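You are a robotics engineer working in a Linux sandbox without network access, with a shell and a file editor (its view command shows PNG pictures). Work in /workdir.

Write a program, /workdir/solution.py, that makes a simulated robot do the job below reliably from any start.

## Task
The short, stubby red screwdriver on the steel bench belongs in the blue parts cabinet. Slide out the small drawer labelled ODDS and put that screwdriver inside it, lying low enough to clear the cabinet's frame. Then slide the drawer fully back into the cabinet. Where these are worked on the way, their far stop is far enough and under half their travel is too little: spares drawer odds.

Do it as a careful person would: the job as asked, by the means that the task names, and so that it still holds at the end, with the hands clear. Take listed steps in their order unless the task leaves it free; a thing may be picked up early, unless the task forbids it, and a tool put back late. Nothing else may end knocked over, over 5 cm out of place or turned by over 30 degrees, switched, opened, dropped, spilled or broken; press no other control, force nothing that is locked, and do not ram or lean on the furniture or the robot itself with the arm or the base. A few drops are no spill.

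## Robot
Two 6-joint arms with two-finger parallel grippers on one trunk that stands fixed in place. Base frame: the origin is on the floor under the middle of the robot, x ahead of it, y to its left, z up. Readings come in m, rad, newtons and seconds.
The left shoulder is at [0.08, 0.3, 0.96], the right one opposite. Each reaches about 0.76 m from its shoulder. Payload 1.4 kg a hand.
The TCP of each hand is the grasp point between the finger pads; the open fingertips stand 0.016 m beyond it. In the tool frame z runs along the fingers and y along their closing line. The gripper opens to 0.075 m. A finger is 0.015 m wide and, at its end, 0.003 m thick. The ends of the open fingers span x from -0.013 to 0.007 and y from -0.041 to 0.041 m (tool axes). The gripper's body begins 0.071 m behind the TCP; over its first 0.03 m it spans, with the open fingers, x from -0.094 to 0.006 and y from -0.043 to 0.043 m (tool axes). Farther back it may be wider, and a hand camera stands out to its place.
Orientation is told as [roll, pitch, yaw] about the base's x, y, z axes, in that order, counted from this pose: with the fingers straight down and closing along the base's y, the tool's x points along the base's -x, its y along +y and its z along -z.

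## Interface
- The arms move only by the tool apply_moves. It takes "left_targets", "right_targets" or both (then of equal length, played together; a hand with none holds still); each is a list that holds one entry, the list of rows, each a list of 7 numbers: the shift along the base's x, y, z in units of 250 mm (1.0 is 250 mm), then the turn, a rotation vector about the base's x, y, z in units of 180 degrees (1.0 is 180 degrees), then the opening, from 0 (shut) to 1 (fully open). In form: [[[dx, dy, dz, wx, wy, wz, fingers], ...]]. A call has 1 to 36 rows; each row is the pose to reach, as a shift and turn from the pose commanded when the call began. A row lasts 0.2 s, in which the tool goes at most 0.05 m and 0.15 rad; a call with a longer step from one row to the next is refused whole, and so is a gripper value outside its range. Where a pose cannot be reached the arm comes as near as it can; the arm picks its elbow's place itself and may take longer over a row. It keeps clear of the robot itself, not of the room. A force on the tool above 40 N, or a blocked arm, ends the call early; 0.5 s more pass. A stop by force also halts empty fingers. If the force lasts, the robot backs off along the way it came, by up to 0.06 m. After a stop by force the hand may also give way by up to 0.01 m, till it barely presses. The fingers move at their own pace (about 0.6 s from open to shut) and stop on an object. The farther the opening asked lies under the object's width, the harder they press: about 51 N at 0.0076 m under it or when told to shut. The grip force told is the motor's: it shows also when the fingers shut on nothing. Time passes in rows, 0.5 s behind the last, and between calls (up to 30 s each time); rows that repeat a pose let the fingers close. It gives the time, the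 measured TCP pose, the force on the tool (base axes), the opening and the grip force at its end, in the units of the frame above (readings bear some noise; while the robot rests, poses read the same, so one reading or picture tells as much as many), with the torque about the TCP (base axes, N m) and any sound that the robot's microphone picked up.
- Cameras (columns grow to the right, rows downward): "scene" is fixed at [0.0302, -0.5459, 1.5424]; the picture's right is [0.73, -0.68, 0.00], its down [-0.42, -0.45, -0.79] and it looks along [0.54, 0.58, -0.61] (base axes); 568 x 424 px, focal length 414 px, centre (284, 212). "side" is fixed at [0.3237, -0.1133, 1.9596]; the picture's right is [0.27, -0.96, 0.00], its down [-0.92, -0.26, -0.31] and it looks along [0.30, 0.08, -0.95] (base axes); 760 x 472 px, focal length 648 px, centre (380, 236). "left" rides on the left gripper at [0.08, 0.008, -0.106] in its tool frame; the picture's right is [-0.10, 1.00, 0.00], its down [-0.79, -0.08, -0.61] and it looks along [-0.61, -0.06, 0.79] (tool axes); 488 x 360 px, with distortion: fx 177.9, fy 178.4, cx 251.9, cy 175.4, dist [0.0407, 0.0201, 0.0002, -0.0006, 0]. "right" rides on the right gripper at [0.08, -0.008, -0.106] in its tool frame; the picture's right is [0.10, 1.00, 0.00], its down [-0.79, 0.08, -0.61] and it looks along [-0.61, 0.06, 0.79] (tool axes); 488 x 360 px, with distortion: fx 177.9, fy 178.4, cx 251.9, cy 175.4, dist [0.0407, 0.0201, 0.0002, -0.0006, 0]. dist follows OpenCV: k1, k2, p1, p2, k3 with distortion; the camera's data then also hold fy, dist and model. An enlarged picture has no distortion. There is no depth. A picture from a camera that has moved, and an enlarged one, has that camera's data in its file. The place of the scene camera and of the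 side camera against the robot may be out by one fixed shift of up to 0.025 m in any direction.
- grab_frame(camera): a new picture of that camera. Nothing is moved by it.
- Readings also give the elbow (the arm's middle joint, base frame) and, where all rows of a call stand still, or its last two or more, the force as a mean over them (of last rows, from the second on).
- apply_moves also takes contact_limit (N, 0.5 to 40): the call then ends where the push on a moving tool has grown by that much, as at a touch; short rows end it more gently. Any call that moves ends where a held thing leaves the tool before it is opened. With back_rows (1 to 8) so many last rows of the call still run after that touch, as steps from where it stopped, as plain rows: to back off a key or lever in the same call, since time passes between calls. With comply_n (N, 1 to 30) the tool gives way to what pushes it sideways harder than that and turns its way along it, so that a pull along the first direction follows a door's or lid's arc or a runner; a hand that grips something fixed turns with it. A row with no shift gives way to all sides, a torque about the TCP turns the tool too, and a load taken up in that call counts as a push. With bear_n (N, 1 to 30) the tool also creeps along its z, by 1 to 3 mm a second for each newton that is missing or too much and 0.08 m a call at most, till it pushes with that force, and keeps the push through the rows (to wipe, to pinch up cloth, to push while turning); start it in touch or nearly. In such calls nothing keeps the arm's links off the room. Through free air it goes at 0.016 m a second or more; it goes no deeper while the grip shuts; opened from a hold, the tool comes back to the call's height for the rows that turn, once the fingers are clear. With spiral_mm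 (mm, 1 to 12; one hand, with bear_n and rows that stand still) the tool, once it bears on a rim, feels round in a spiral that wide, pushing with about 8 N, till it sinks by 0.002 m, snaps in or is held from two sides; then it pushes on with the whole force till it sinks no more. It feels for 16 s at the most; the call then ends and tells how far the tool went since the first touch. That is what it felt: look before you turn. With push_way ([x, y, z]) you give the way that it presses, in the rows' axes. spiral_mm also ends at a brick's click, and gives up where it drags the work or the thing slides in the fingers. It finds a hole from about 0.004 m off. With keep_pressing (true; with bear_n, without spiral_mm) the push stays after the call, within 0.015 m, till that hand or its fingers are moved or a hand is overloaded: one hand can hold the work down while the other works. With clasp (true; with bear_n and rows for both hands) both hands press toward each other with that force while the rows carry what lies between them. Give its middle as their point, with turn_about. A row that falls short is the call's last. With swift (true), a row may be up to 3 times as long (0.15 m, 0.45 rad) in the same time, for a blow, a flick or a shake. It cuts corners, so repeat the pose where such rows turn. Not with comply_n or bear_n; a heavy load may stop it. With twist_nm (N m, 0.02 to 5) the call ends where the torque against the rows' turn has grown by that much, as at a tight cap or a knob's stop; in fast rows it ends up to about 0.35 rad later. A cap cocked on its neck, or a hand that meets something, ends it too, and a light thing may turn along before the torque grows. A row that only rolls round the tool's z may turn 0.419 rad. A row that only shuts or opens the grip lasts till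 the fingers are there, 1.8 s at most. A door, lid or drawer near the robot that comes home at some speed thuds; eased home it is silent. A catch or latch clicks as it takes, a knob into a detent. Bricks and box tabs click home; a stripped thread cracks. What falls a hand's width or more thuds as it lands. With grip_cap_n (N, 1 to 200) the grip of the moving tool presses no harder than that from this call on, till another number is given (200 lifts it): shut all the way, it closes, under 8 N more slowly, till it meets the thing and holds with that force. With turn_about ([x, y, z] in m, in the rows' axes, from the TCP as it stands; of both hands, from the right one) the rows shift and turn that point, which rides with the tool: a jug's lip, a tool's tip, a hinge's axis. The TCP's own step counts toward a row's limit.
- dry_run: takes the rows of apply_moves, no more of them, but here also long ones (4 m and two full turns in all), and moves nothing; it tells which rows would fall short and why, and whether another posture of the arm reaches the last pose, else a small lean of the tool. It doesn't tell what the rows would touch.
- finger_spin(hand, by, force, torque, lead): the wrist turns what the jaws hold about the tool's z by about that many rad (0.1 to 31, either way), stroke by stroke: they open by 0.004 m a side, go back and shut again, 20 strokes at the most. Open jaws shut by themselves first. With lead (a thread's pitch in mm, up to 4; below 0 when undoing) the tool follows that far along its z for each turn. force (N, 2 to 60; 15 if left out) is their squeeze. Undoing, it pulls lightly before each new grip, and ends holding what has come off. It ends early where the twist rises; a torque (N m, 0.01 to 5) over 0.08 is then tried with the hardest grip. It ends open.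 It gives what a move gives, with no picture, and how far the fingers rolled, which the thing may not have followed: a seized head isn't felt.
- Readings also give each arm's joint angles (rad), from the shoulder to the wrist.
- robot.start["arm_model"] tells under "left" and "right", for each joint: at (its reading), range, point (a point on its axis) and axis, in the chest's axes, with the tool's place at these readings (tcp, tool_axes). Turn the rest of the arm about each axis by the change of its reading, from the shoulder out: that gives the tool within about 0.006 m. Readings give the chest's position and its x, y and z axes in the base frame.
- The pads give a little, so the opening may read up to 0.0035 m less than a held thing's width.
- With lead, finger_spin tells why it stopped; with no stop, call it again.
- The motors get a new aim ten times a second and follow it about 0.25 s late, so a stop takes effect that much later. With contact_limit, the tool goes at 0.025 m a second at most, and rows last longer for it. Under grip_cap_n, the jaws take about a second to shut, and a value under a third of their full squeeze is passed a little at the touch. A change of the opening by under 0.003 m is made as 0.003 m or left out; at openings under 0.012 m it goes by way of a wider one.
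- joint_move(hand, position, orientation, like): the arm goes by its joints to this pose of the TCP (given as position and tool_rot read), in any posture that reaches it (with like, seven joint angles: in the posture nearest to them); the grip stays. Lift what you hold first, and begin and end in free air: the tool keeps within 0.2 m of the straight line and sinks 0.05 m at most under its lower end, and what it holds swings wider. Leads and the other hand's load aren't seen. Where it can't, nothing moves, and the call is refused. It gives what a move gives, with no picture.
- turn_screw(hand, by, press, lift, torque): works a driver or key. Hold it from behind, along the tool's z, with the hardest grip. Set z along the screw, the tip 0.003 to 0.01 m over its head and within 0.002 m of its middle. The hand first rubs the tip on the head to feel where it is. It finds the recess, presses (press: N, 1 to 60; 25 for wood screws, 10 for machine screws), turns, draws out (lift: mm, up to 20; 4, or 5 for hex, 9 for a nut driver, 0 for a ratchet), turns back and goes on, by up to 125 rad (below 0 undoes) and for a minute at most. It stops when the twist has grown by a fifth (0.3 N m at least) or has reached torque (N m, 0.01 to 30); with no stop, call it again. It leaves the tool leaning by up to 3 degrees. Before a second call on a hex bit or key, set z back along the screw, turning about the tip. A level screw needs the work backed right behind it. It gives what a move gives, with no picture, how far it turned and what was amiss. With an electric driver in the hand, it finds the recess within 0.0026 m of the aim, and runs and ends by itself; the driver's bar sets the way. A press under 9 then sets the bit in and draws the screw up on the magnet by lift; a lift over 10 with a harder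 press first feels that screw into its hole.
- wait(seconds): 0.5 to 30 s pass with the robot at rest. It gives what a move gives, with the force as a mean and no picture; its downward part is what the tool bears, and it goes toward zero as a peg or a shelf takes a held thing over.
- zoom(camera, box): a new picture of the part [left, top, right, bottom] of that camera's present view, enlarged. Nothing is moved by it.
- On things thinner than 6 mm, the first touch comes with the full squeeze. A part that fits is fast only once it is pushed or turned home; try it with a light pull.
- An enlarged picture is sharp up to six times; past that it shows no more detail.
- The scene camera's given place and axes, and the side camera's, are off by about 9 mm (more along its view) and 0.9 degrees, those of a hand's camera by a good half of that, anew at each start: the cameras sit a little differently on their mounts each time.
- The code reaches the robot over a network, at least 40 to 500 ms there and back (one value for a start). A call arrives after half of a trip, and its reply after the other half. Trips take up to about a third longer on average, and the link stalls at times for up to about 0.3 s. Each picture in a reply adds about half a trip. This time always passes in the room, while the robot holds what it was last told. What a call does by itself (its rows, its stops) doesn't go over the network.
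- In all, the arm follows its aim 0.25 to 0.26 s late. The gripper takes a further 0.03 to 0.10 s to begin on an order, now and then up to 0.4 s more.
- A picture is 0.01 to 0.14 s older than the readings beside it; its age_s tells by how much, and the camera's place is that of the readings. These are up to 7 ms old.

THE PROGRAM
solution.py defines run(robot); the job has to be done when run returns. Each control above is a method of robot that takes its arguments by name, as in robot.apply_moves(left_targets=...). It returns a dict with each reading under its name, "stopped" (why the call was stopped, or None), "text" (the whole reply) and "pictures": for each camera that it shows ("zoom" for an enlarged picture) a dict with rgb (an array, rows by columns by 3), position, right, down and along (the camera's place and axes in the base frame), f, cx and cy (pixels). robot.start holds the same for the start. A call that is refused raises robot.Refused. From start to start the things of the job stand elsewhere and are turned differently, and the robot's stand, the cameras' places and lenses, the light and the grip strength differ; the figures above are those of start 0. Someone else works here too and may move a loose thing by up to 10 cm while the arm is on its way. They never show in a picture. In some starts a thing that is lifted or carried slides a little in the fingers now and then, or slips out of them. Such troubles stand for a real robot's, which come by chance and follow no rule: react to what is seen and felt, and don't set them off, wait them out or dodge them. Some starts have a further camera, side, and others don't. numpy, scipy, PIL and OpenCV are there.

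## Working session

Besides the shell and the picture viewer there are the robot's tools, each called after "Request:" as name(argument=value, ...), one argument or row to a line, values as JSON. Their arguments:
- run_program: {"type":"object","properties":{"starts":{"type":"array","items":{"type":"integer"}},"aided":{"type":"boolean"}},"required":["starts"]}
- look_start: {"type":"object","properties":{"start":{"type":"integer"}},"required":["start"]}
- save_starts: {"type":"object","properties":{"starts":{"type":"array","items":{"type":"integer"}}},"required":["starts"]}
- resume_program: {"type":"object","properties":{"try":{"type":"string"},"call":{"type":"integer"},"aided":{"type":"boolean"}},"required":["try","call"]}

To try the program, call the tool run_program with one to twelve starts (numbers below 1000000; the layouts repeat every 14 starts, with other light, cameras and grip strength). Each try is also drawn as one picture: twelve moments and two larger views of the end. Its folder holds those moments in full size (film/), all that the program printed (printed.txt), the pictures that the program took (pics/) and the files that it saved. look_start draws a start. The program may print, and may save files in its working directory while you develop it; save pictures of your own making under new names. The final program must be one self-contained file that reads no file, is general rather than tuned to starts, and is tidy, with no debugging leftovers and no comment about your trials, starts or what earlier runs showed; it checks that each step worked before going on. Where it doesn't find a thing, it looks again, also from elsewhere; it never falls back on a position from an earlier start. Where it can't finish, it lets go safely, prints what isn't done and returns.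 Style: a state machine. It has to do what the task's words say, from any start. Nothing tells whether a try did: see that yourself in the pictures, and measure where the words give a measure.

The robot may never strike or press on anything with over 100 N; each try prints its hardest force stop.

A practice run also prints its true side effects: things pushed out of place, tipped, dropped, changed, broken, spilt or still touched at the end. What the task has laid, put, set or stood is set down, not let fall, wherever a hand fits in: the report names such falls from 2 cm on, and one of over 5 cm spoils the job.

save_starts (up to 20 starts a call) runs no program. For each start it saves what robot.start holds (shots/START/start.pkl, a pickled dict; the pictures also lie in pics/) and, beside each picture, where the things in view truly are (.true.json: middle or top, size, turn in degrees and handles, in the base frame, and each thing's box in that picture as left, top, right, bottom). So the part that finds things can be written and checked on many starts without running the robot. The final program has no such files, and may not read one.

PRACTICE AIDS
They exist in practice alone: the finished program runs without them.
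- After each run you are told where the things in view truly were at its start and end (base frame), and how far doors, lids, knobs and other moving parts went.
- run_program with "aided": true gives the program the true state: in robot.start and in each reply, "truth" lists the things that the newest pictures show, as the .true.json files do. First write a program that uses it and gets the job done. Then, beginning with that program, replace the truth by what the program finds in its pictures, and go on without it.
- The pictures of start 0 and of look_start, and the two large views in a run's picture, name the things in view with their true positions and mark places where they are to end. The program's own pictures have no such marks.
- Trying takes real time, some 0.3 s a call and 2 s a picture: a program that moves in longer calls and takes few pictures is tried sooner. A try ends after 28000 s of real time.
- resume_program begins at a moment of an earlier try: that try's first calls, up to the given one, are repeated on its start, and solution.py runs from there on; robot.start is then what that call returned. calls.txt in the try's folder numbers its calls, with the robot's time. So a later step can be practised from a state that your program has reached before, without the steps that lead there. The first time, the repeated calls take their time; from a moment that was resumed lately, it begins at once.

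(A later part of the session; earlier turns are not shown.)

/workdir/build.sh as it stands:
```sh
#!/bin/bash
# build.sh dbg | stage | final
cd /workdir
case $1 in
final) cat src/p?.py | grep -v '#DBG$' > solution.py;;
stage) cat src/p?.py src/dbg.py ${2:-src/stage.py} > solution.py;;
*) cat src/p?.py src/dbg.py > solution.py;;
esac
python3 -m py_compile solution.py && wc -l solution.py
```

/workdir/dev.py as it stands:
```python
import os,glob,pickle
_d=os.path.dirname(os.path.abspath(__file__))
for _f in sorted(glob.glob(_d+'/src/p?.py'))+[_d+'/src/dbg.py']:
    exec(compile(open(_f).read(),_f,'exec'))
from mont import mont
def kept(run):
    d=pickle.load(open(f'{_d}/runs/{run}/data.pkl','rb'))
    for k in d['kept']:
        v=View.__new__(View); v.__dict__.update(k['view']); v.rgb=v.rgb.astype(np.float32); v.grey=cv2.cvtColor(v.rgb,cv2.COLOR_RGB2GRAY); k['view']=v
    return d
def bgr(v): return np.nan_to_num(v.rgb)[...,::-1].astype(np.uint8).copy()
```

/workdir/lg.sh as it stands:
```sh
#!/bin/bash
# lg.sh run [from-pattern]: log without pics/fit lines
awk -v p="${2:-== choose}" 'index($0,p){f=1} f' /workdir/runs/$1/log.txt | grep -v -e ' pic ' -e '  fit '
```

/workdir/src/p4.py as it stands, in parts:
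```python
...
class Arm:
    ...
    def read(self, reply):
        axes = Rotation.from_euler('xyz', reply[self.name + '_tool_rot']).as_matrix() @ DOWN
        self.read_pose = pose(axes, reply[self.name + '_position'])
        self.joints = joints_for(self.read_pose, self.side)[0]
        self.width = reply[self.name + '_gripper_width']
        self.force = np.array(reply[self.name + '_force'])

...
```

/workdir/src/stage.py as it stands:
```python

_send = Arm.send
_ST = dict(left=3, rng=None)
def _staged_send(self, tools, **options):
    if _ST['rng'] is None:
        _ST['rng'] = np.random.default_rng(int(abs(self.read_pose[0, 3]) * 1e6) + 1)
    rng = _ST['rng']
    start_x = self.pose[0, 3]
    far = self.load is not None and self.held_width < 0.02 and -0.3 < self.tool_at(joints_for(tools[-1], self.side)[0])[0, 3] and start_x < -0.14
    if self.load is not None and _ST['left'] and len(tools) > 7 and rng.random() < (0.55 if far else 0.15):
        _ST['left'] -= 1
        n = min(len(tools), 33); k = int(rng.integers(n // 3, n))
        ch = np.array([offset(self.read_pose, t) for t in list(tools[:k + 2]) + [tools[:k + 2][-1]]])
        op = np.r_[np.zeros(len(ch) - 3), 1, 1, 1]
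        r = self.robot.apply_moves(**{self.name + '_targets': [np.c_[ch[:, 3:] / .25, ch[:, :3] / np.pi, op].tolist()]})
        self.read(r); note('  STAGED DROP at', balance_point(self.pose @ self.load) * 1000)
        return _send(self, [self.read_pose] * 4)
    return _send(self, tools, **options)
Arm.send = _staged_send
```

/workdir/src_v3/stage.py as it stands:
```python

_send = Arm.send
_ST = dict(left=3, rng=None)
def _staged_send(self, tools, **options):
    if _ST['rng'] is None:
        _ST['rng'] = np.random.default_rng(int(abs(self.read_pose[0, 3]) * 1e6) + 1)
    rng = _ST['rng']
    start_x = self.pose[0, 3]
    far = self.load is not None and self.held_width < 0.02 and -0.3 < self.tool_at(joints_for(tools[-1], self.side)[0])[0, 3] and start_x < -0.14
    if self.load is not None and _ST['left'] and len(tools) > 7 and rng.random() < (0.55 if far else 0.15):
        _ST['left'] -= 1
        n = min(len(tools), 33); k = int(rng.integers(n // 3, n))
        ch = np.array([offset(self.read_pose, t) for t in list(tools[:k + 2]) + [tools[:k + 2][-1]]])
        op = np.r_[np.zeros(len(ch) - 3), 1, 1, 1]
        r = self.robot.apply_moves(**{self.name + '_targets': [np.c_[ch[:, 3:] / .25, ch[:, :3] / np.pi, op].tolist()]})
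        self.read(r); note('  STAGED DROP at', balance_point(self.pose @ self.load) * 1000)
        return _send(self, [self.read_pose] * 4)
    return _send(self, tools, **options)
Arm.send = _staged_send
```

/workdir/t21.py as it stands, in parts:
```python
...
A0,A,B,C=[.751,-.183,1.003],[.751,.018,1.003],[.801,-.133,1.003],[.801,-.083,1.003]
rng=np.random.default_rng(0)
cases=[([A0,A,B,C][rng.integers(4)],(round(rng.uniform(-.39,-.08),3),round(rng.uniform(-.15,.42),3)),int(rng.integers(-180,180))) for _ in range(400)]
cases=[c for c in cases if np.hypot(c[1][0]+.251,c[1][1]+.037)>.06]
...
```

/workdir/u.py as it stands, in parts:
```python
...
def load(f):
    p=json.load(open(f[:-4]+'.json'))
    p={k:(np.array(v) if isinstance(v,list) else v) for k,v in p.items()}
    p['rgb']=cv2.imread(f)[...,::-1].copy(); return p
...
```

```bash
cd /workdir && python3 - <<'E'
import json,glob
print(glob.glob('shots/0/pics/*')); print(open(glob.glob('shots/0/pics/*side.true.json')[0]).read()[:700])
E
cat > t22.py <<'E'
import re,glob,numpy as np
# where did the screwdriver move between the survey and the first close look?
for f in sorted(glob.glob('runs/0*/log.txt')):
    if '013_' in f: continue
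    L=open(f).read()
    L=L[:L.find('gripped')]
    P=[(float(m[1]),np.array(m[2].split(),float),float(m[3])) for m in re.finditer(r'(?:spot|sight) ([\d.]+) \[(.*?)\] (\S+)',L) if float(m[1])>.45]
    if P and np.linalg.norm(P[0][1]-P[-1][1])>20: print(f.split('/')[1],P[0][1][:2],round(P[0][2]),'->',P[-1][1][:2],round(P[-1][2]))
E
python3 t22.py
```

```text
['shots/0/pics/000_scene.png', 'shots/0/pics/000_left.json', 'shots/0/pics/000_left.png', 'shots/0/pics/000_side.true.json', 'shots/0/pics/000_scene.json', 'shots/0/pics/000_scene.true.json', 'shots/0/pics/000_right.true.json', 'shots/0/pics/000_right.png', 'shots/0/pics/000_left.true.json', 'shots/0/pics/000_side.json', 'shots/0/pics/000_right.json', 'shots/0/pics/000_side.png']
{"time_s": 0.0, "things": [{"name": "spares drawer odds", "centre": [0.823, -0.183, 0.984], "handles": [[0.733, -0.183, 0.978]], "moves": "slides", "axis": [-1.0, 0.0, 0.0], "now": 0.0, "shut_open": [0.0, 0.125], "box": [456, 166, 521, 204]}, {"name": "stubby screwdriver", "centre": [0.565, 0.058, 0.896], "size": [0.095, 0.036, 0.033], "yaw": 152.0, "tilt": 0, "foot_top_z": [0.88, 0.913], "handles": [[0.588, 0.046, 0.896]], "box": [299, 243, 343, 287]}, {"name": "rinse nozzle", "centre": [0.5, -0.22, 0.89], "size": [0.016, 0.018, 0.02], "yaw": 132.0, "tilt": 0, "foot_top_z": [0.88, 0.9], "box": [461, 342, 472, 352]}, {"name": "cross screwdriver", "centre": [0.526, -0.42, 0.895], "size": [0.2
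005_start7 [-245.3  182.8] 12 -> [-332.5  170.9] 9
006_start3 [-184.7   53.2] 35 -> [-320.5   61.3] 32
007_start14 [-170.1  235.3] 151 -> [-348.8  215.4] 73
007_start15 [-171.9   56.4] -57 -> [-324.2   48.7] -28
007_start16 [-198.6  138.5] -68 -> [-228.8  137.8] -18
007_start17 [-184.6   53.1] 34 -> [-135.    37.8] 78
007_start18 [-132.5  175.5] -18 -> [-198.5  178.6] -16
007_start19 [-321.   139.8] -98 -> [-151.   128.2] 17
007_start20 [-276.8  163.4] -2 -> [-349.3   97.5] 9
008_start23 [-191.6   64.9] -151 -> [-348.8  175.4] -76
008_start25 [-249.5  109.4] 19 -> [-283.6   61.7] 25
008_start26 [-290.1  276.5] 177 -> [-344.3  134.8] 83
008_start27 [-185.1  134.4] 28 -> [-279.2   54.6] 26
010_start100 [-198.8  138.7] -67 -> [-259.2  146.6] -66
```

```bash
cd /workdir && python3 - <<'E'
s=open('t21.py').read()
i=s.index('cases=[([A0'); j=s.index('R=Pool')
s=s[:i]+'''import json
cases=[]
for k in range(14):
    T={}
    for f in glob.glob(f'shots/{k}/pics/*.true.json'):
        for t in json.load(open(f))['things']: T[t['name']]=t
    h=np.array(T['spares drawer odds']['handles'][0]); o=[h[0]+.018,h[1],1.003]; sd=T['stubby screwdriver']
    yaw=sd['yaw']; b=np.array(sd['centre'][:2])-.0175*np.array([np.cos(np.radians(yaw)),np.sin(np.radians(yaw))])-o[:2]
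    for a in range(0,360,30):
        for r in (.06,.1): cases.append((o,tuple((b+r*np.array([np.cos(np.radians(a)),np.sin(np.radians(a))])).round(3).tolist()),yaw))
cases=[c for c in cases if np.hypot(c[1][0]+.251,c[1][1]+.037)>.06]
'''+s[j:]
open('t23.py','w').write(s)
E
time OMP_NUM_THREADS=1 python3 t23.py | cut -c1-200 | head -50
```

```text
Traceback (most recent call last):
  File "/workdir/t23.py", line 31, in <module>
    h=np.array(T['spares drawer odds']['handles'][0]); o=[h[0]+.018,h[1],1.003]; sd=T['stubby screwdriver']
               ~~~~~~~~~~~~~~~~~~~~~~~^^^^^^^^^^^
KeyError: 'handles'

real	0m0.642s
user	0m0.524s
sys	0m0.104s
```

```bash
cd /workdir && sed -i "s/h=np.array(T\['spares drawer odds'\]\['handles'\]\[0\]); o=\[h\[0\]+.018,h\[1\],1.003\]/h=np.array(T['spares drawer odds']['centre']); o=[round(float(h[0]-.072),3),float(h[1]),1.003]/; s/for t in json.load(open(f))\['things'\]: T\[t\['name'\]\]=t/for t in json.load(open(f))['things']: T.update({t['name']:t} if 'centre' in t else {})/" t23.py; time OMP_NUM_THREADS=1 python3 t23.py | cut -c1-200 | head -50
```

```text
Counter({1: 221, 0: 97, 'NONE': 3})
max skew [(0, 244), (12, 65), (24, 8), (36, 4)]
[0.751, 0.018] (-0.033, 0.174) -17.0 ['NONE']
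[0.801, -0.133] (-0.084, 0.132) 29.0 ['NONE']
[0.801, -0.133] (-0.098, 0.182) 29.0 ['NONE']
real	0m13.053s
user	0m23.848s
sys	0m1.002s
```

```bash
cd /workdir; ./build.sh stage
```

```text
1573 solution.py
```

Request:
run_program(
  starts=[143,145,148,150,151,153],
  aided=true,
)

```text
start 143: the program ran to its end; ended at 250 s after 153 calls; force stops 0; side effects: none; picture: runs/014_start143/film.png
truly, at the start (base frame, m): spares drawer odds middle [0.873, -0.133, 0.984], slid to 0.0 (shut 0.0, open 0.125); stubby screwdriver middle [0.631, -0.073, 0.896], turned 37.0 degrees; spares drawer odds top [0.87, -0.132, 0.966], turned -90.0 degrees; cross screwdriver middle [0.5, -0.301, 0.895], turned 20.0 degrees; rinse nozzle middle [0.55, -0.17, 0.89], turned 132.0 degrees; parts drawer middle [0.538, -0.39, 0.758], slid to 0.0 (shut 0.0, open 0.384); tool drawer middle [0.538, 0.15, 0.758], slid to 0.0 (shut 0.0, open 0.384)
truly, at the end (base frame, m): spares drawer odds middle [0.873, -0.133, 0.984], slid to 0.0001 (shut 0.0, open 0.125); stubby screwdriver middle [0.892, -0.101, 0.983], turned 17.0 degrees; spares drawer odds top [0.87, -0.132, 0.966], turned -90.0 degrees; cross screwdriver middle [0.5, -0.301, 0.895], turned 20.0 degrees; rinse nozzle middle [0.55, -0.17, 0.89], turned 132.0 degrees; parts drawer middle [0.538, -0.39, 0.758], slid to 0.0 (shut 0.0, open 0.384); tool drawer middle [0.538, 0.15, 0.758], slid to 0.0 (shut 0.0, open 0.384)
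truly, parts that move: spares drawer odds slides from 0 (shut) to 125 (open) mm: 0 at the start, 0 to 125 on the way, 0.1 at the end; parts drawer slides from 0 (shut) to 384 (open) mm: 0 at the start, 0 to 0 on the way, 0 at the end; tool drawer slides from 0 (shut) to 384 (open) mm: 0 at the start, 0 to 0 on the way, 0 at the end; spares drawer washers slides from 0 (shut) to 125 (open) mm: 0 at the start, 0 to 0 on the way, 0 at the end; spares drawer pins slides from 0 (shut) to 125 (open) mm: 0 at the start, 0 to 0 on the way, 0 at the end; spares drawer springs slides from 0 (shut) to 125 (open) mm: 0 at the start, 0 to 0 on the way, 0 at the end; spares drawer seals slides from 0 (shut) to 125 (open) mm: 0 at the start, 0 to 0 on the way, 0 at the end; spares drawer jets slides from 0 (shut) to 125 (open) mm: -0 at the start, -0 to -0 on the way, -0 at the end
Done: the screwdriver lies in the ODDS drawer, and the drawer is shut.

start 145: the program ran to its end; ended at 195 s after 128 calls; force stops 0; side effects: none; picture: runs/014_start145/film.png
truly, at the start (base frame, m): spares drawer odds middle [0.873, -0.133, 0.984], slid to 0.0 (shut 0.0, open 0.125); stubby screwdriver middle [0.479, -0.015, 0.896], turned -99.0 degrees; cross screwdriver middle [0.5, -0.465, 0.895], turned 20.0 degrees; rinse nozzle middle [0.55, -0.17, 0.89], turned 132.0 degrees; parts drawer middle [0.538, -0.39, 0.758], slid to 0.0 (shut 0.0, open 0.384); tool drawer middle [0.538, 0.15, 0.758], slid to 0.0 (shut 0.0, open 0.384)
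truly, at the end (base frame, m): spares drawer odds middle [0.873, -0.133, 0.984], slid to 0.0002 (shut 0.0, open 0.125); stubby screwdriver middle [0.888, -0.124, 0.983], turned 10.0 degrees; cross screwdriver middle [0.5, -0.465, 0.895], turned 20.0 degrees; rinse nozzle middle [0.55, -0.17, 0.89], turned 132.0 degrees; parts drawer middle [0.538, -0.39, 0.758], slid to 0.0 (shut 0.0, open 0.384); tool drawer middle [0.538, 0.15, 0.758], slid to 0.0 (shut 0.0, open 0.384)
truly, parts that move: spares drawer odds slides from 0 (shut) to 125 (open) mm: 0 at the start, 0 to 125 on the way, 0.2 at the end; parts drawer slides from 0 (shut) to 384 (open) mm: 0 at the start, 0 to 0 on the way, 0 at the end; tool drawer slides from 0 (shut) to 384 (open) mm: 0 at the start, 0 to 0 on the way, 0 at the end; spares drawer washers slides from 0 (shut) to 125 (open) mm: 0 at the start, 0 to 0 on the way, 0 at the end; spares drawer springs slides from 0 (shut) to 125 (open) mm: 0 at the start, 0 to 0 on the way, 0 at the end; spares drawer pins slides from 0 (shut) to 125 (open) mm: 0 at the start, 0 to 0 on the way, 0 at the end; spares drawer feet slides from 0 (shut) to 125 (open) mm: 0 at the start, 0 to 0 on the way, 0 at the end; spares drawer ties slides from 0 (shut) to 125 (open) mm: 0 at the start, 0 to 0 on the way, 0 at the end
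Done: the screwdriver lies in the ODDS drawer, and the drawer is shut.

start 148: the program ran to its end; ended at 163 s after 113 calls; force stops 0; side effects: none; picture: runs/014_start148/film.png
truly, at the start (base frame, m): spares drawer odds middle [0.873, -0.133, 0.984], slid to 0.0 (shut 0.0, open 0.125); stubby screwdriver middle [0.468, 0.069, 0.896], turned 79.0 degrees; cross screwdriver middle [0.5, -0.246, 0.895], turned 20.0 degrees; rinse nozzle middle [0.55, -0.17, 0.89], turned 132.0 degrees; parts drawer middle [0.538, -0.39, 0.758], slid to 0.0 (shut 0.0, open 0.384); tool drawer middle [0.538, 0.15, 0.758], slid to 0.0 (shut 0.0, open 0.384)
truly, at the end (base frame, m): spares drawer odds middle [0.873, -0.133, 0.984], slid to -0.0 (shut 0.0, open 0.125); stubby screwdriver middle [0.886, -0.116, 0.983], turned 23.0 degrees; cross screwdriver middle [0.5, -0.246, 0.895], turned 20.0 degrees; rinse nozzle middle [0.55, -0.17, 0.89], turned 132.0 degrees; parts drawer middle [0.538, -0.39, 0.758], slid to 0.0 (shut 0.0, open 0.384); tool drawer middle [0.538, 0.15, 0.758], slid to 0.0 (shut 0.0, open 0.384)
truly, parts that move: spares drawer odds slides from 0 (shut) to 125 (open) mm: 0 at the start, 0 to 125 on the way, -0 at the end; parts drawer slides from 0 (shut) to 384 (open) mm: 0 at the start, 0 to 0 on the way, 0 at the end; tool drawer slides from 0 (shut) to 384 (open) mm: 0 at the start, 0 to 0 on the way, 0 at the end; spares drawer washers slides from 0 (shut) to 125 (open) mm: 0 at the start, 0 to 0 on the way, 0 at the end; spares drawer springs slides from 0 (shut) to 125 (open) mm: 0 at the start, 0 to 0 on the way, 0 at the end; spares drawer pins slides from 0 (shut) to 125 (open) mm: 0 at the start,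 0 to 0 on the way, 0 at the end; spares drawer ties slides from 0 (shut) to 125 (open) mm: 0 at the start, 0 to 0 on the way, 0 at the end; spares drawer feet slides from 0 (shut) to 125 (open) mm: 0 at the start, 0 to 0 on the way, 0 at the end
Done: the screwdriver lies in the ODDS drawer, and the drawer is shut.

start 150: the program ran to its end; ended at 182 s after 112 calls; force stops 0; side effects: none; picture: runs/014_start150/film.png
truly, at the start (base frame, m): spares drawer odds middle [0.873, -0.133, 0.984], slid to 0.0 (shut 0.0, open 0.125); stubby screwdriver middle [0.496, -0.079, 0.896], turned 24.0 degrees; cross screwdriver middle [0.5, -0.407, 0.895], turned 20.0 degrees; rinse nozzle middle [0.55, -0.17, 0.89], turned 132.0 degrees; parts drawer middle [0.538, -0.39, 0.758], slid to 0.0 (shut 0.0, open 0.384); tool drawer middle [0.538, 0.15, 0.758], slid to 0.0 (shut 0.0, open 0.384)
truly, at the end (base frame, m): spares drawer odds middle [0.872, -0.133, 0.984], slid to 0.0005 (shut 0.0, open 0.125); stubby screwdriver middle [0.889, -0.097, 0.981], turned 11.0 degrees; cross screwdriver middle [0.5, -0.407, 0.895], turned 20.0 degrees; rinse nozzle middle [0.55, -0.17, 0.89], turned 132.0 degrees; parts drawer middle [0.538, -0.39, 0.758], slid to 0.0 (shut 0.0, open 0.384); tool drawer middle [0.538, 0.15, 0.758], slid to 0.0 (shut 0.0, open 0.384)
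truly, parts that move: spares drawer odds slides from 0 (shut) to 125 (open) mm: 0 at the start, 0 to 125 on the way, 0.5 at the end; parts drawer slides from 0 (shut) to 384 (open) mm: 0 at the start, 0 to 0 on the way, 0 at the end; tool drawer slides from 0 (shut) to 384 (open) mm: 0 at the start, 0 to 0 on the way, 0 at the end; spares drawer washers slides from 0 (shut) to 125 (open) mm: 0 at the start, 0 to 0 on the way, 0 at the end; spares drawer pins slides from 0 (shut) to 125 (open) mm: 0 at the start, 0 to 0 on the way, 0 at the end; spares drawer springs slides from 0 (shut) to 125 (open) mm: 0 at the start, 0 to 0 on the way, 0 at the end; spares drawer ties slides from 0 (shut) to 125 (open) mm: 0 at the start, 0 to 0 on the way, 0 at the end; spares drawer feet slides from 0 (shut) to 125 (open) mm: 0 at the start, 0 to 0 on the way, 0 at the end
Done: the screwdriver lies in the ODDS drawer, and the drawer is shut.

start 151: the program ran to its end; ended at 270 s after 195 calls; force stops 0; side effects: none; picture: runs/014_start151/film.png
truly, at the start (base frame, m): spares drawer odds middle [0.873, -0.133, 0.984], slid to 0.0 (shut 0.0, open 0.125); stubby screwdriver middle [0.569, -0.022, 0.896], turned 19.0 degrees; cross screwdriver middle [0.5, -0.32, 0.895], turned 20.0 degrees; rinse nozzle middle [0.55, -0.17, 0.89], turned 132.0 degrees; parts drawer middle [0.538, -0.39, 0.758], slid to 0.0 (shut 0.0, open 0.384); tool drawer middle [0.538, 0.15, 0.758], slid to 0.0 (shut 0.0, open 0.384)
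truly, at the end (base frame, m): spares drawer odds middle [0.872, -0.133, 0.984], slid to 0.0005 (shut 0.0, open 0.125); stubby screwdriver middle [0.909, -0.127, 0.976], turned 37.0 degrees; cross screwdriver middle [0.5, -0.32, 0.895], turned 20.0 degrees; rinse nozzle middle [0.55, -0.17, 0.89], turned 132.0 degrees; parts drawer middle [0.538, -0.39, 0.758], slid to 0.0 (shut 0.0, open 0.384); tool drawer middle [0.538, 0.15, 0.758], slid to 0.0 (shut 0.0, open 0.384)
truly, parts that move: spares drawer odds slides from 0 (shut) to 125 (open) mm: 0 at the start, 0 to 125 on the way, 0.5 at the end; parts drawer slides from 0 (shut) to 384 (open) mm: 0 at the start, 0 to 0 on the way, 0 at the end; tool drawer slides from 0 (shut) to 384 (open) mm: 0 at the start, 0 to 0 on the way, 0 at the end; spares drawer washers slides from 0 (shut) to 125 (open) mm: 0 at the start, 0 to 0 on the way, 0 at the end; spares drawer springs slides from 0 (shut) to 125 (open) mm: 0 at the start, 0 to 0 on the way, 0 at the end; spares drawer pins slides from 0 (shut) to 125 (open) mm: 0 at the start, 0 to 0 on the way, 0 at the end; spares drawer feet slides from 0 (shut) to 125 (open) mm: 0 at the start, 0 to 0 on the way, 0 at the end; spares drawer ties slides from 0 (shut) to 125 (open) mm: 0 at the start, 0 to 0 on the way, 0 at the end
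take_shaft: the screwdriver slipped out of the jaws
put_in: the screwdriver slipped out of the jaws
Done: the screwdriver lies in the ODDS drawer, and the drawer is shut.

start 153: the program ran to its end; ended at 268 s after 183 calls; force stops 0; side effects: none; picture: runs/014_start153/film.png
truly, at the start (base frame, m): spares drawer odds middle [0.873, -0.133, 0.984], slid to 0.0 (shut 0.0, open 0.125); stubby screwdriver middle [0.632, 0.007, 0.896], turned 29.0 degrees; cross screwdriver middle [0.5, -0.272, 0.895], turned 20.0 degrees; rinse nozzle middle [0.55, -0.17, 0.89], turned 132.0 degrees; parts drawer middle [0.538, -0.39, 0.758], slid to 0.0 (shut 0.0, open 0.384); tool drawer middle [0.538, 0.15, 0.758], slid to 0.0 (shut 0.0, open 0.384)
truly, at the end (base frame, m): spares drawer odds middle [0.872, -0.133, 0.984], slid to 0.0006 (shut 0.0, open 0.125); stubby screwdriver middle [0.88, -0.119, 0.98], turned 19.0 degrees; cross screwdriver middle [0.5, -0.272, 0.895], turned 20.0 degrees; rinse nozzle middle [0.55, -0.17, 0.89], turned 132.0 degrees; parts drawer middle [0.538, -0.39, 0.758], slid to 0.0 (shut 0.0, open 0.384)
truly, parts that move: spares drawer odds slides from 0 (shut) to 125 (open) mm: 0 at the start, 0 to 125 on the way, 0.6 at the end; parts drawer slides from 0 (shut) to 384 (open) mm: 0 at the start, 0 to 0 on the way, 0 at the end; tool drawer slides from 0 (shut) to 384 (open) mm: 0 at the start, 0 to 0 on the way, 0 at the end; spares drawer washers slides from 0 (shut) to 125 (open) mm: 0 at the start, 0 to 0 on the way, 0 at the end; spares drawer springs slides from 0 (shut) to 125 (open) mm: 0 at the start, 0 to 0 on the way, 0 at the end; spares drawer pins slides from 0 (shut) to 125 (open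) mm: 0 at the start, 0 to 0 on the way, 0 at the end; spares drawer feet slides from 0 (shut) to 125 (open) mm: 0 at the start, 0 to 0 on the way, 0 at the end; spares drawer seals slides from 0 (shut) to 125 (open) mm: 0 at the start, 0 to 0 on the way, 0 at the end
put_in: the screwdriver slipped out of the jaws
Done: the screwdriver lies in the ODDS drawer, and the drawer is shut.
```

```bash
cd /workdir && python3 sm.py 014; grep -h "  low " runs/014*/log.txt | sort | uniq -c; for r in 143 153; do ./lg.sh 014_start$r | grep -E "==|sight|spot|turn |STAGED|in drawer"; done
```

```text
014_start143 STOGTGPCX mnt [0.72 0.79] sight [0.48 0.58 0.68] load [0.67 0.57] drop [0.013] gap [0.008] in [0.57] op [124.5  -0.3] rt 0.0 Fmax 17 inn 6 grip [0.035, 0.035, 0.005]
014_start145 STOGPCX mnt [0.72 0.82] sight [0.55 0.59 0.62] load [0.71 0.58] drop [0.013] gap [0.006] in [0.55] op [ 1.251e+02 -1.000e-01] rt 0.0 Fmax 20 inn 6 grip [0.035, 0.005]
014_start148 SOGPCX mnt [0.79 0.74] sight [0.6  0.62 0.63] load [0.7  0.57] drop [0.01] gap [0.005] in [0.56] op [123.7  -0.3] rt 0.0 Fmax 21 inn 7 grip [0.005]
014_start150 SOGPCX mnt [0.67 0.76] sight [0.55 0.72 0.73] load [0.71 0.52] drop [0.012] gap [0.007] in [0.58] op [ 1.247e+02 -1.000e-01] rt 0.0 Fmax 17 inn 5 grip [0.005]
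014_start151 SOGTGr?GPr?TGPCX mnt [0.78 0.76] sight [0.3  0.59 0.6 ] load [0.53 0.52 0.52] drop [0.014] gap [0.009] in [0.59] op [124.6   0.2] rt 0.0 Fmax 21 inn 4 grip [0.035, 0.005, 0.005, 0.031, 0.005]
       STAGED DROP at [-293.6   97.1  -69.1]
       !! the screwdriver slipped out of the jaws
       spot 0.693 [-265.2   81.  -107.5] 49.695
       STAGED DROP at [-217.4   43.7   31.4]
       !! the screwdriver slipped out of the jaws
       spot 0.624 [-110.4  147.2 -107.5] 29.073
014_start153 STTOGPr?TGPCX mnt [0.77 0.74] sight [0.15 0.52 0.52] load [0.62 0.54 0.54] drop [0.014] gap [0.009] in [0.49] op [125.    0.2] rt 0.0 Fmax 31 inn 8 grip [0.035, 0.005, 0.031, 0.005]
       STAGED DROP at [-191.5  -12.5  103.8]
       !! the screwdriver slipped out of the jaws
       spot 0.578 [-277.1  141.6 -107.5] -174.256
      6   low True
== choose
== turn_screwdriver
  turn cost 1.919
  turn right 0.0 44.0 0.0 [-290.   60. -123.] 26.404
  sight 0.719 [-182.6   47.4 -107.5] 36.843 8.0
  sight 0.706 [-181.9   48.6 -107.5] 37.663 6.938
  sight 0.691 [-291.4   59.5 -107.5] 26.955 7.203
== choose
== open_drawer
== choose
== take_shaft
  sight 0.475 [-229.    50.3 -107.5] 31.147 -1.0
== choose
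== turn_screwdriver
  turn cost 1.608
  turn right 0.0 30.0 0.0 [-290.   60. -123.] 26.446
  sight 0.707 [-231.3   48.1 -107.5] 30.803 7.906
  sight 0.675 [-232.4   47.3 -107.5] 31.433 7.199
  sight 0.733 [-288.    61.7 -107.5] 26.992 7.529
== choose
== take_shaft
  sight 0.714 [-287.2   61.2 -107.5] 26.524 7.376
  sight 0.689 [-286.7   60.3 -107.5] 26.396 6.753
== put_in
== check_drawer
  in drawer 0.574 [-46.   23.9 -21.5] 12.65 0.567 [-46.1  24.1 -21.5] 12.181
== shut_drawer
== choose
== turn_screwdriver
  turn cost 1.548
  turn right 0.0 44.0 0.0 [-260.  100. -123.] 29.985
  sight 0.713 [-184.8  128.7 -107.5] 29.293 7.601
  sight 0.149 [ -78.3  143.  -107.5] -20.16 8.0
  spot 0.724 [-224.    53.9 -107.5] 25.329
== choose
== turn_screwdriver
  turn cost 1.125
  turn right 0.0 30.0 0.0 [-260.  100. -123.] 29.822
  sight 0.727 [-222.6   51.4 -107.5] 25.832 7.292
  sight 0.695 [-224.3   51.  -107.5] 25.608 7.425
  sight 0.72 [-259.2  103.2 -107.5] 31.339 6.88
== choose
== open_drawer
== choose
== take_shaft
  sight 0.708 [-256.6  105.  -107.5] 31.522 6.773
  sight 0.687 [-257.1  105.1 -107.5] 31.884 6.828
== put_in
  STAGED DROP at [-191.5  -12.5  103.8]
== recover
== choose
== search
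  spot 0.578 [-277.1  141.6 -107.5] -174.256
== choose
== turn_screwdriver
  turn cost 8.02
  turn left 180.0 37.0 0.0 [-320.  180. -123.] 85.609
  sight 0.689 [-277.   143.6 -107.5] -172.545 8.0
  sight 0.661 [-278.2  146.  -107.5] -172.619 7.968
  sight 0.565 [-321.2  184.6 -107.5] 85.497 8.0
== choose
== take_shaft
  sight 0.52 [-316.2  185.1 -107.5] 85.956 7.926
  sight 0.516 [-315.8  186.5 -107.5] 85.5 6.899
== put_in
== check_drawer
  in drawer 0.493 [-53.5  10.9 -21.5] 25.218 0.492 [-53.3  10.9 -21.5] 25.36
== shut_drawer
```

```bash
cd /workdir && ./build.sh final && rm -rf src_v4 && cp -r src src_v4
grep -n -E "note\(|trace|keep\(|snap|overlay|DBG|truth|open\(|pickle|start [0-9]|trial run" solution.py; echo ---; awk 'length>120 {print FNR": "length}' solution.py; echo ---; grep -n "#" solution.py | cut -c1-150
python3 - <<'E'
import ast,collections,builtins
t=ast.parse(open('/workdir/solution.py').read())
used=collections.Counter()
for n in ast.walk(t):
    if isinstance(n,ast.Name) and isinstance(n.ctx,ast.Load): used[n.id]+=1
    if isinstance(n,ast.Attribute) and isinstance(n.ctx,ast.Load): used[n.attr]+=1
for n in ast.walk(t):
    if isinstance(n,(ast.FunctionDef,ast.ClassDef)) and not used[n.name] and not n.name.startswith('__'): print('unused def',n.name)
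    if isinstance(n,ast.Attribute) and isinstance(n.ctx,ast.Store) and not used[n.attr]: print('unused attr',n.attr)
glob={m.id for n in t.body if isinstance(n,ast.Assign) for m in ast.walk(n) if isinstance(m,ast.Name) and isinstance(m.ctx,ast.Store)}|{n.name for n in t.body if isinstance(n,(ast.FunctionDef,ast.ClassDef))}|{a.asname or a.name for n in t.body if isinstance(n,(ast.Import,ast.ImportFrom)) for a in n.names}|set(dir(builtins))
fs=[n for n in t.body if isinstance(n,ast.FunctionDef)]+[m for n in t.body if isinstance(n,ast.ClassDef) for m in n.body if isinstance(m,ast.FunctionDef)]
for f in fs:
    st={m.id for m in ast.walk(f) if isinstance(m,ast.Name) and isinstance(m.ctx,ast.Store)}|{m.arg for m in ast.walk(f) if isinstance(m,ast.arg)}|{m.name for m in ast.walk(f) if isinstance(m,(ast.FunctionDef,ast.ExceptHandler)) and m is not f and m.name}
    ld={m.id for m in ast.walk(f) if isinstance(m,ast.Name) and isinstance(m.ctx,ast.Load)}
    if st-ld-{'_','self'}: print(f.name,'unused locals',st-ld-{'_','self'})
    if ld-st-glob: print(f.name,'UNDEFINED',ld-st-glob)
print('checked')
E
```

```text
1499 solution.py
---
---
29:# ------------------------------------------------------------------------------------ geometry
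96:# ---------------------------------------------------------------------- the arms and the hands
102:ELBOW_CRANK = 0.239                       # angle between the forearm and the wrist's zero
103:WIDEST = 0.075                            # opening of the jaws
105:# A finger in the tool's frame: at each z its thickness and the x of its sloping back.
158:# ------------------------------------------------------------------------------------ pictures
257:# --------------------------------------------------------------------------------- the cabinet
259:PITCH = np.array([0.1055, 0.075])         # from drawer to drawer, along y and z
262:WALL, FLOOR, SHELF = 0.003, -0.037, 0.031  # a wall's thickness; the z of the floor and of the frame above
264:TRAVEL = 0.125                            # from shut to the far stop
265:PLINTH = 0.048                            # from the bench to the lowest labels
266:READABLE = 0.62                           # least likeness at which a label counts as read
268:# Places on a front's border and on its label's border: y, z and the outward direction.
375:            gaps -= np.abs(normals[:, 1:]) @ trial[6:]      # blur widens what is light
428:# ----------------------------------------------------------------------------- the screwdriver
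429:# Its frame: the origin is on the axis at the butt, x points to the tip and z up.
432:HANDLE_WIDTHS, SHAFT_WIDTHS = (0.022, 0.06), (0.002, 0.008)     # what the jaws read, least and most
433:DIP = 7.0                                 # degrees by which its tip sinks as it rests on the handle's taper
434:# The least match at which it counts as seen: anywhere, where it is expected, and as a red thing in the drawer.
436:# From butt to tip: distance and half width (mm), squareness, then redness and darkness up to the next.
607:# -------------------------------------------------------------------------------- what is where
633:        self.cells = np.zeros((0, 2))       # column and row of each drawer, counted from ODDS
634:        self.opening = 0.0                  # how far the ODDS drawer is out
689:# -------------------------------------------------------------------------------------- one arm
691:TOUCH = 5.0                               # upward force (N) that is more than the joints' friction
711:        self.jaws = WIDEST                  # the opening that is asked of them
712:        self.load = None                    # the screwdriver's pose in the tool's frame while it is held
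756:    # Moving
859:    # Looking
980:# ------------------------------------------------------------------------------------- planning
982:STAND_OFF = 0.07                          # from the pose of the last look to a grasp
984:OVER_DRAWER = np.array([-0.012, 0, 0.085])  # from where the screwdriver is let go to where it waits
985:SPARE, LAST_SPARE = 0.012, 0.005          # least reach to keep in hand: as a rule, and at a pinch
986:SHAFT_APPROACH = 0.044                    # opening of the jaws on the way to the shaft
1073:    rest = np.where(rest < 3, rest, 8 + np.abs(swerve) / 12 + 30 * np.abs(radius - 0.5))    # it takes another turn
1144:# -------------------------------------------------------------------------------------- the job
1146:# Poses in the base frame, as for the left arm: position, yaw and tilt.
1152:AJAR, WIDE_OPEN = 0.0015, TRAVEL - 0.008  # the drawer is shut below the one and open above the other
1160:        self.failures = (Trouble, robot.Refused, ValueError)    # the last is a fit with no solution
1163:        self.placer = None                  # the arm that works the drawer
1164:        self.active = None                  # the arm that is not parked
1165:        self.place = None                   # where the screwdriver was last seen on the bench
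1166:        self.taken_at = None                # the tool's pose when it last picked the screwdriver up
1167:        self.stowed = False                 # the screwdriver was seen in the drawer,
1168:        self.lies_low = False               # flat on its floor
1184:    # The states
1223:        if self.room.opening > AJAR:        # it may lie hidden under the drawer
1325:    # Looking
1379:    # Handling
checked
```

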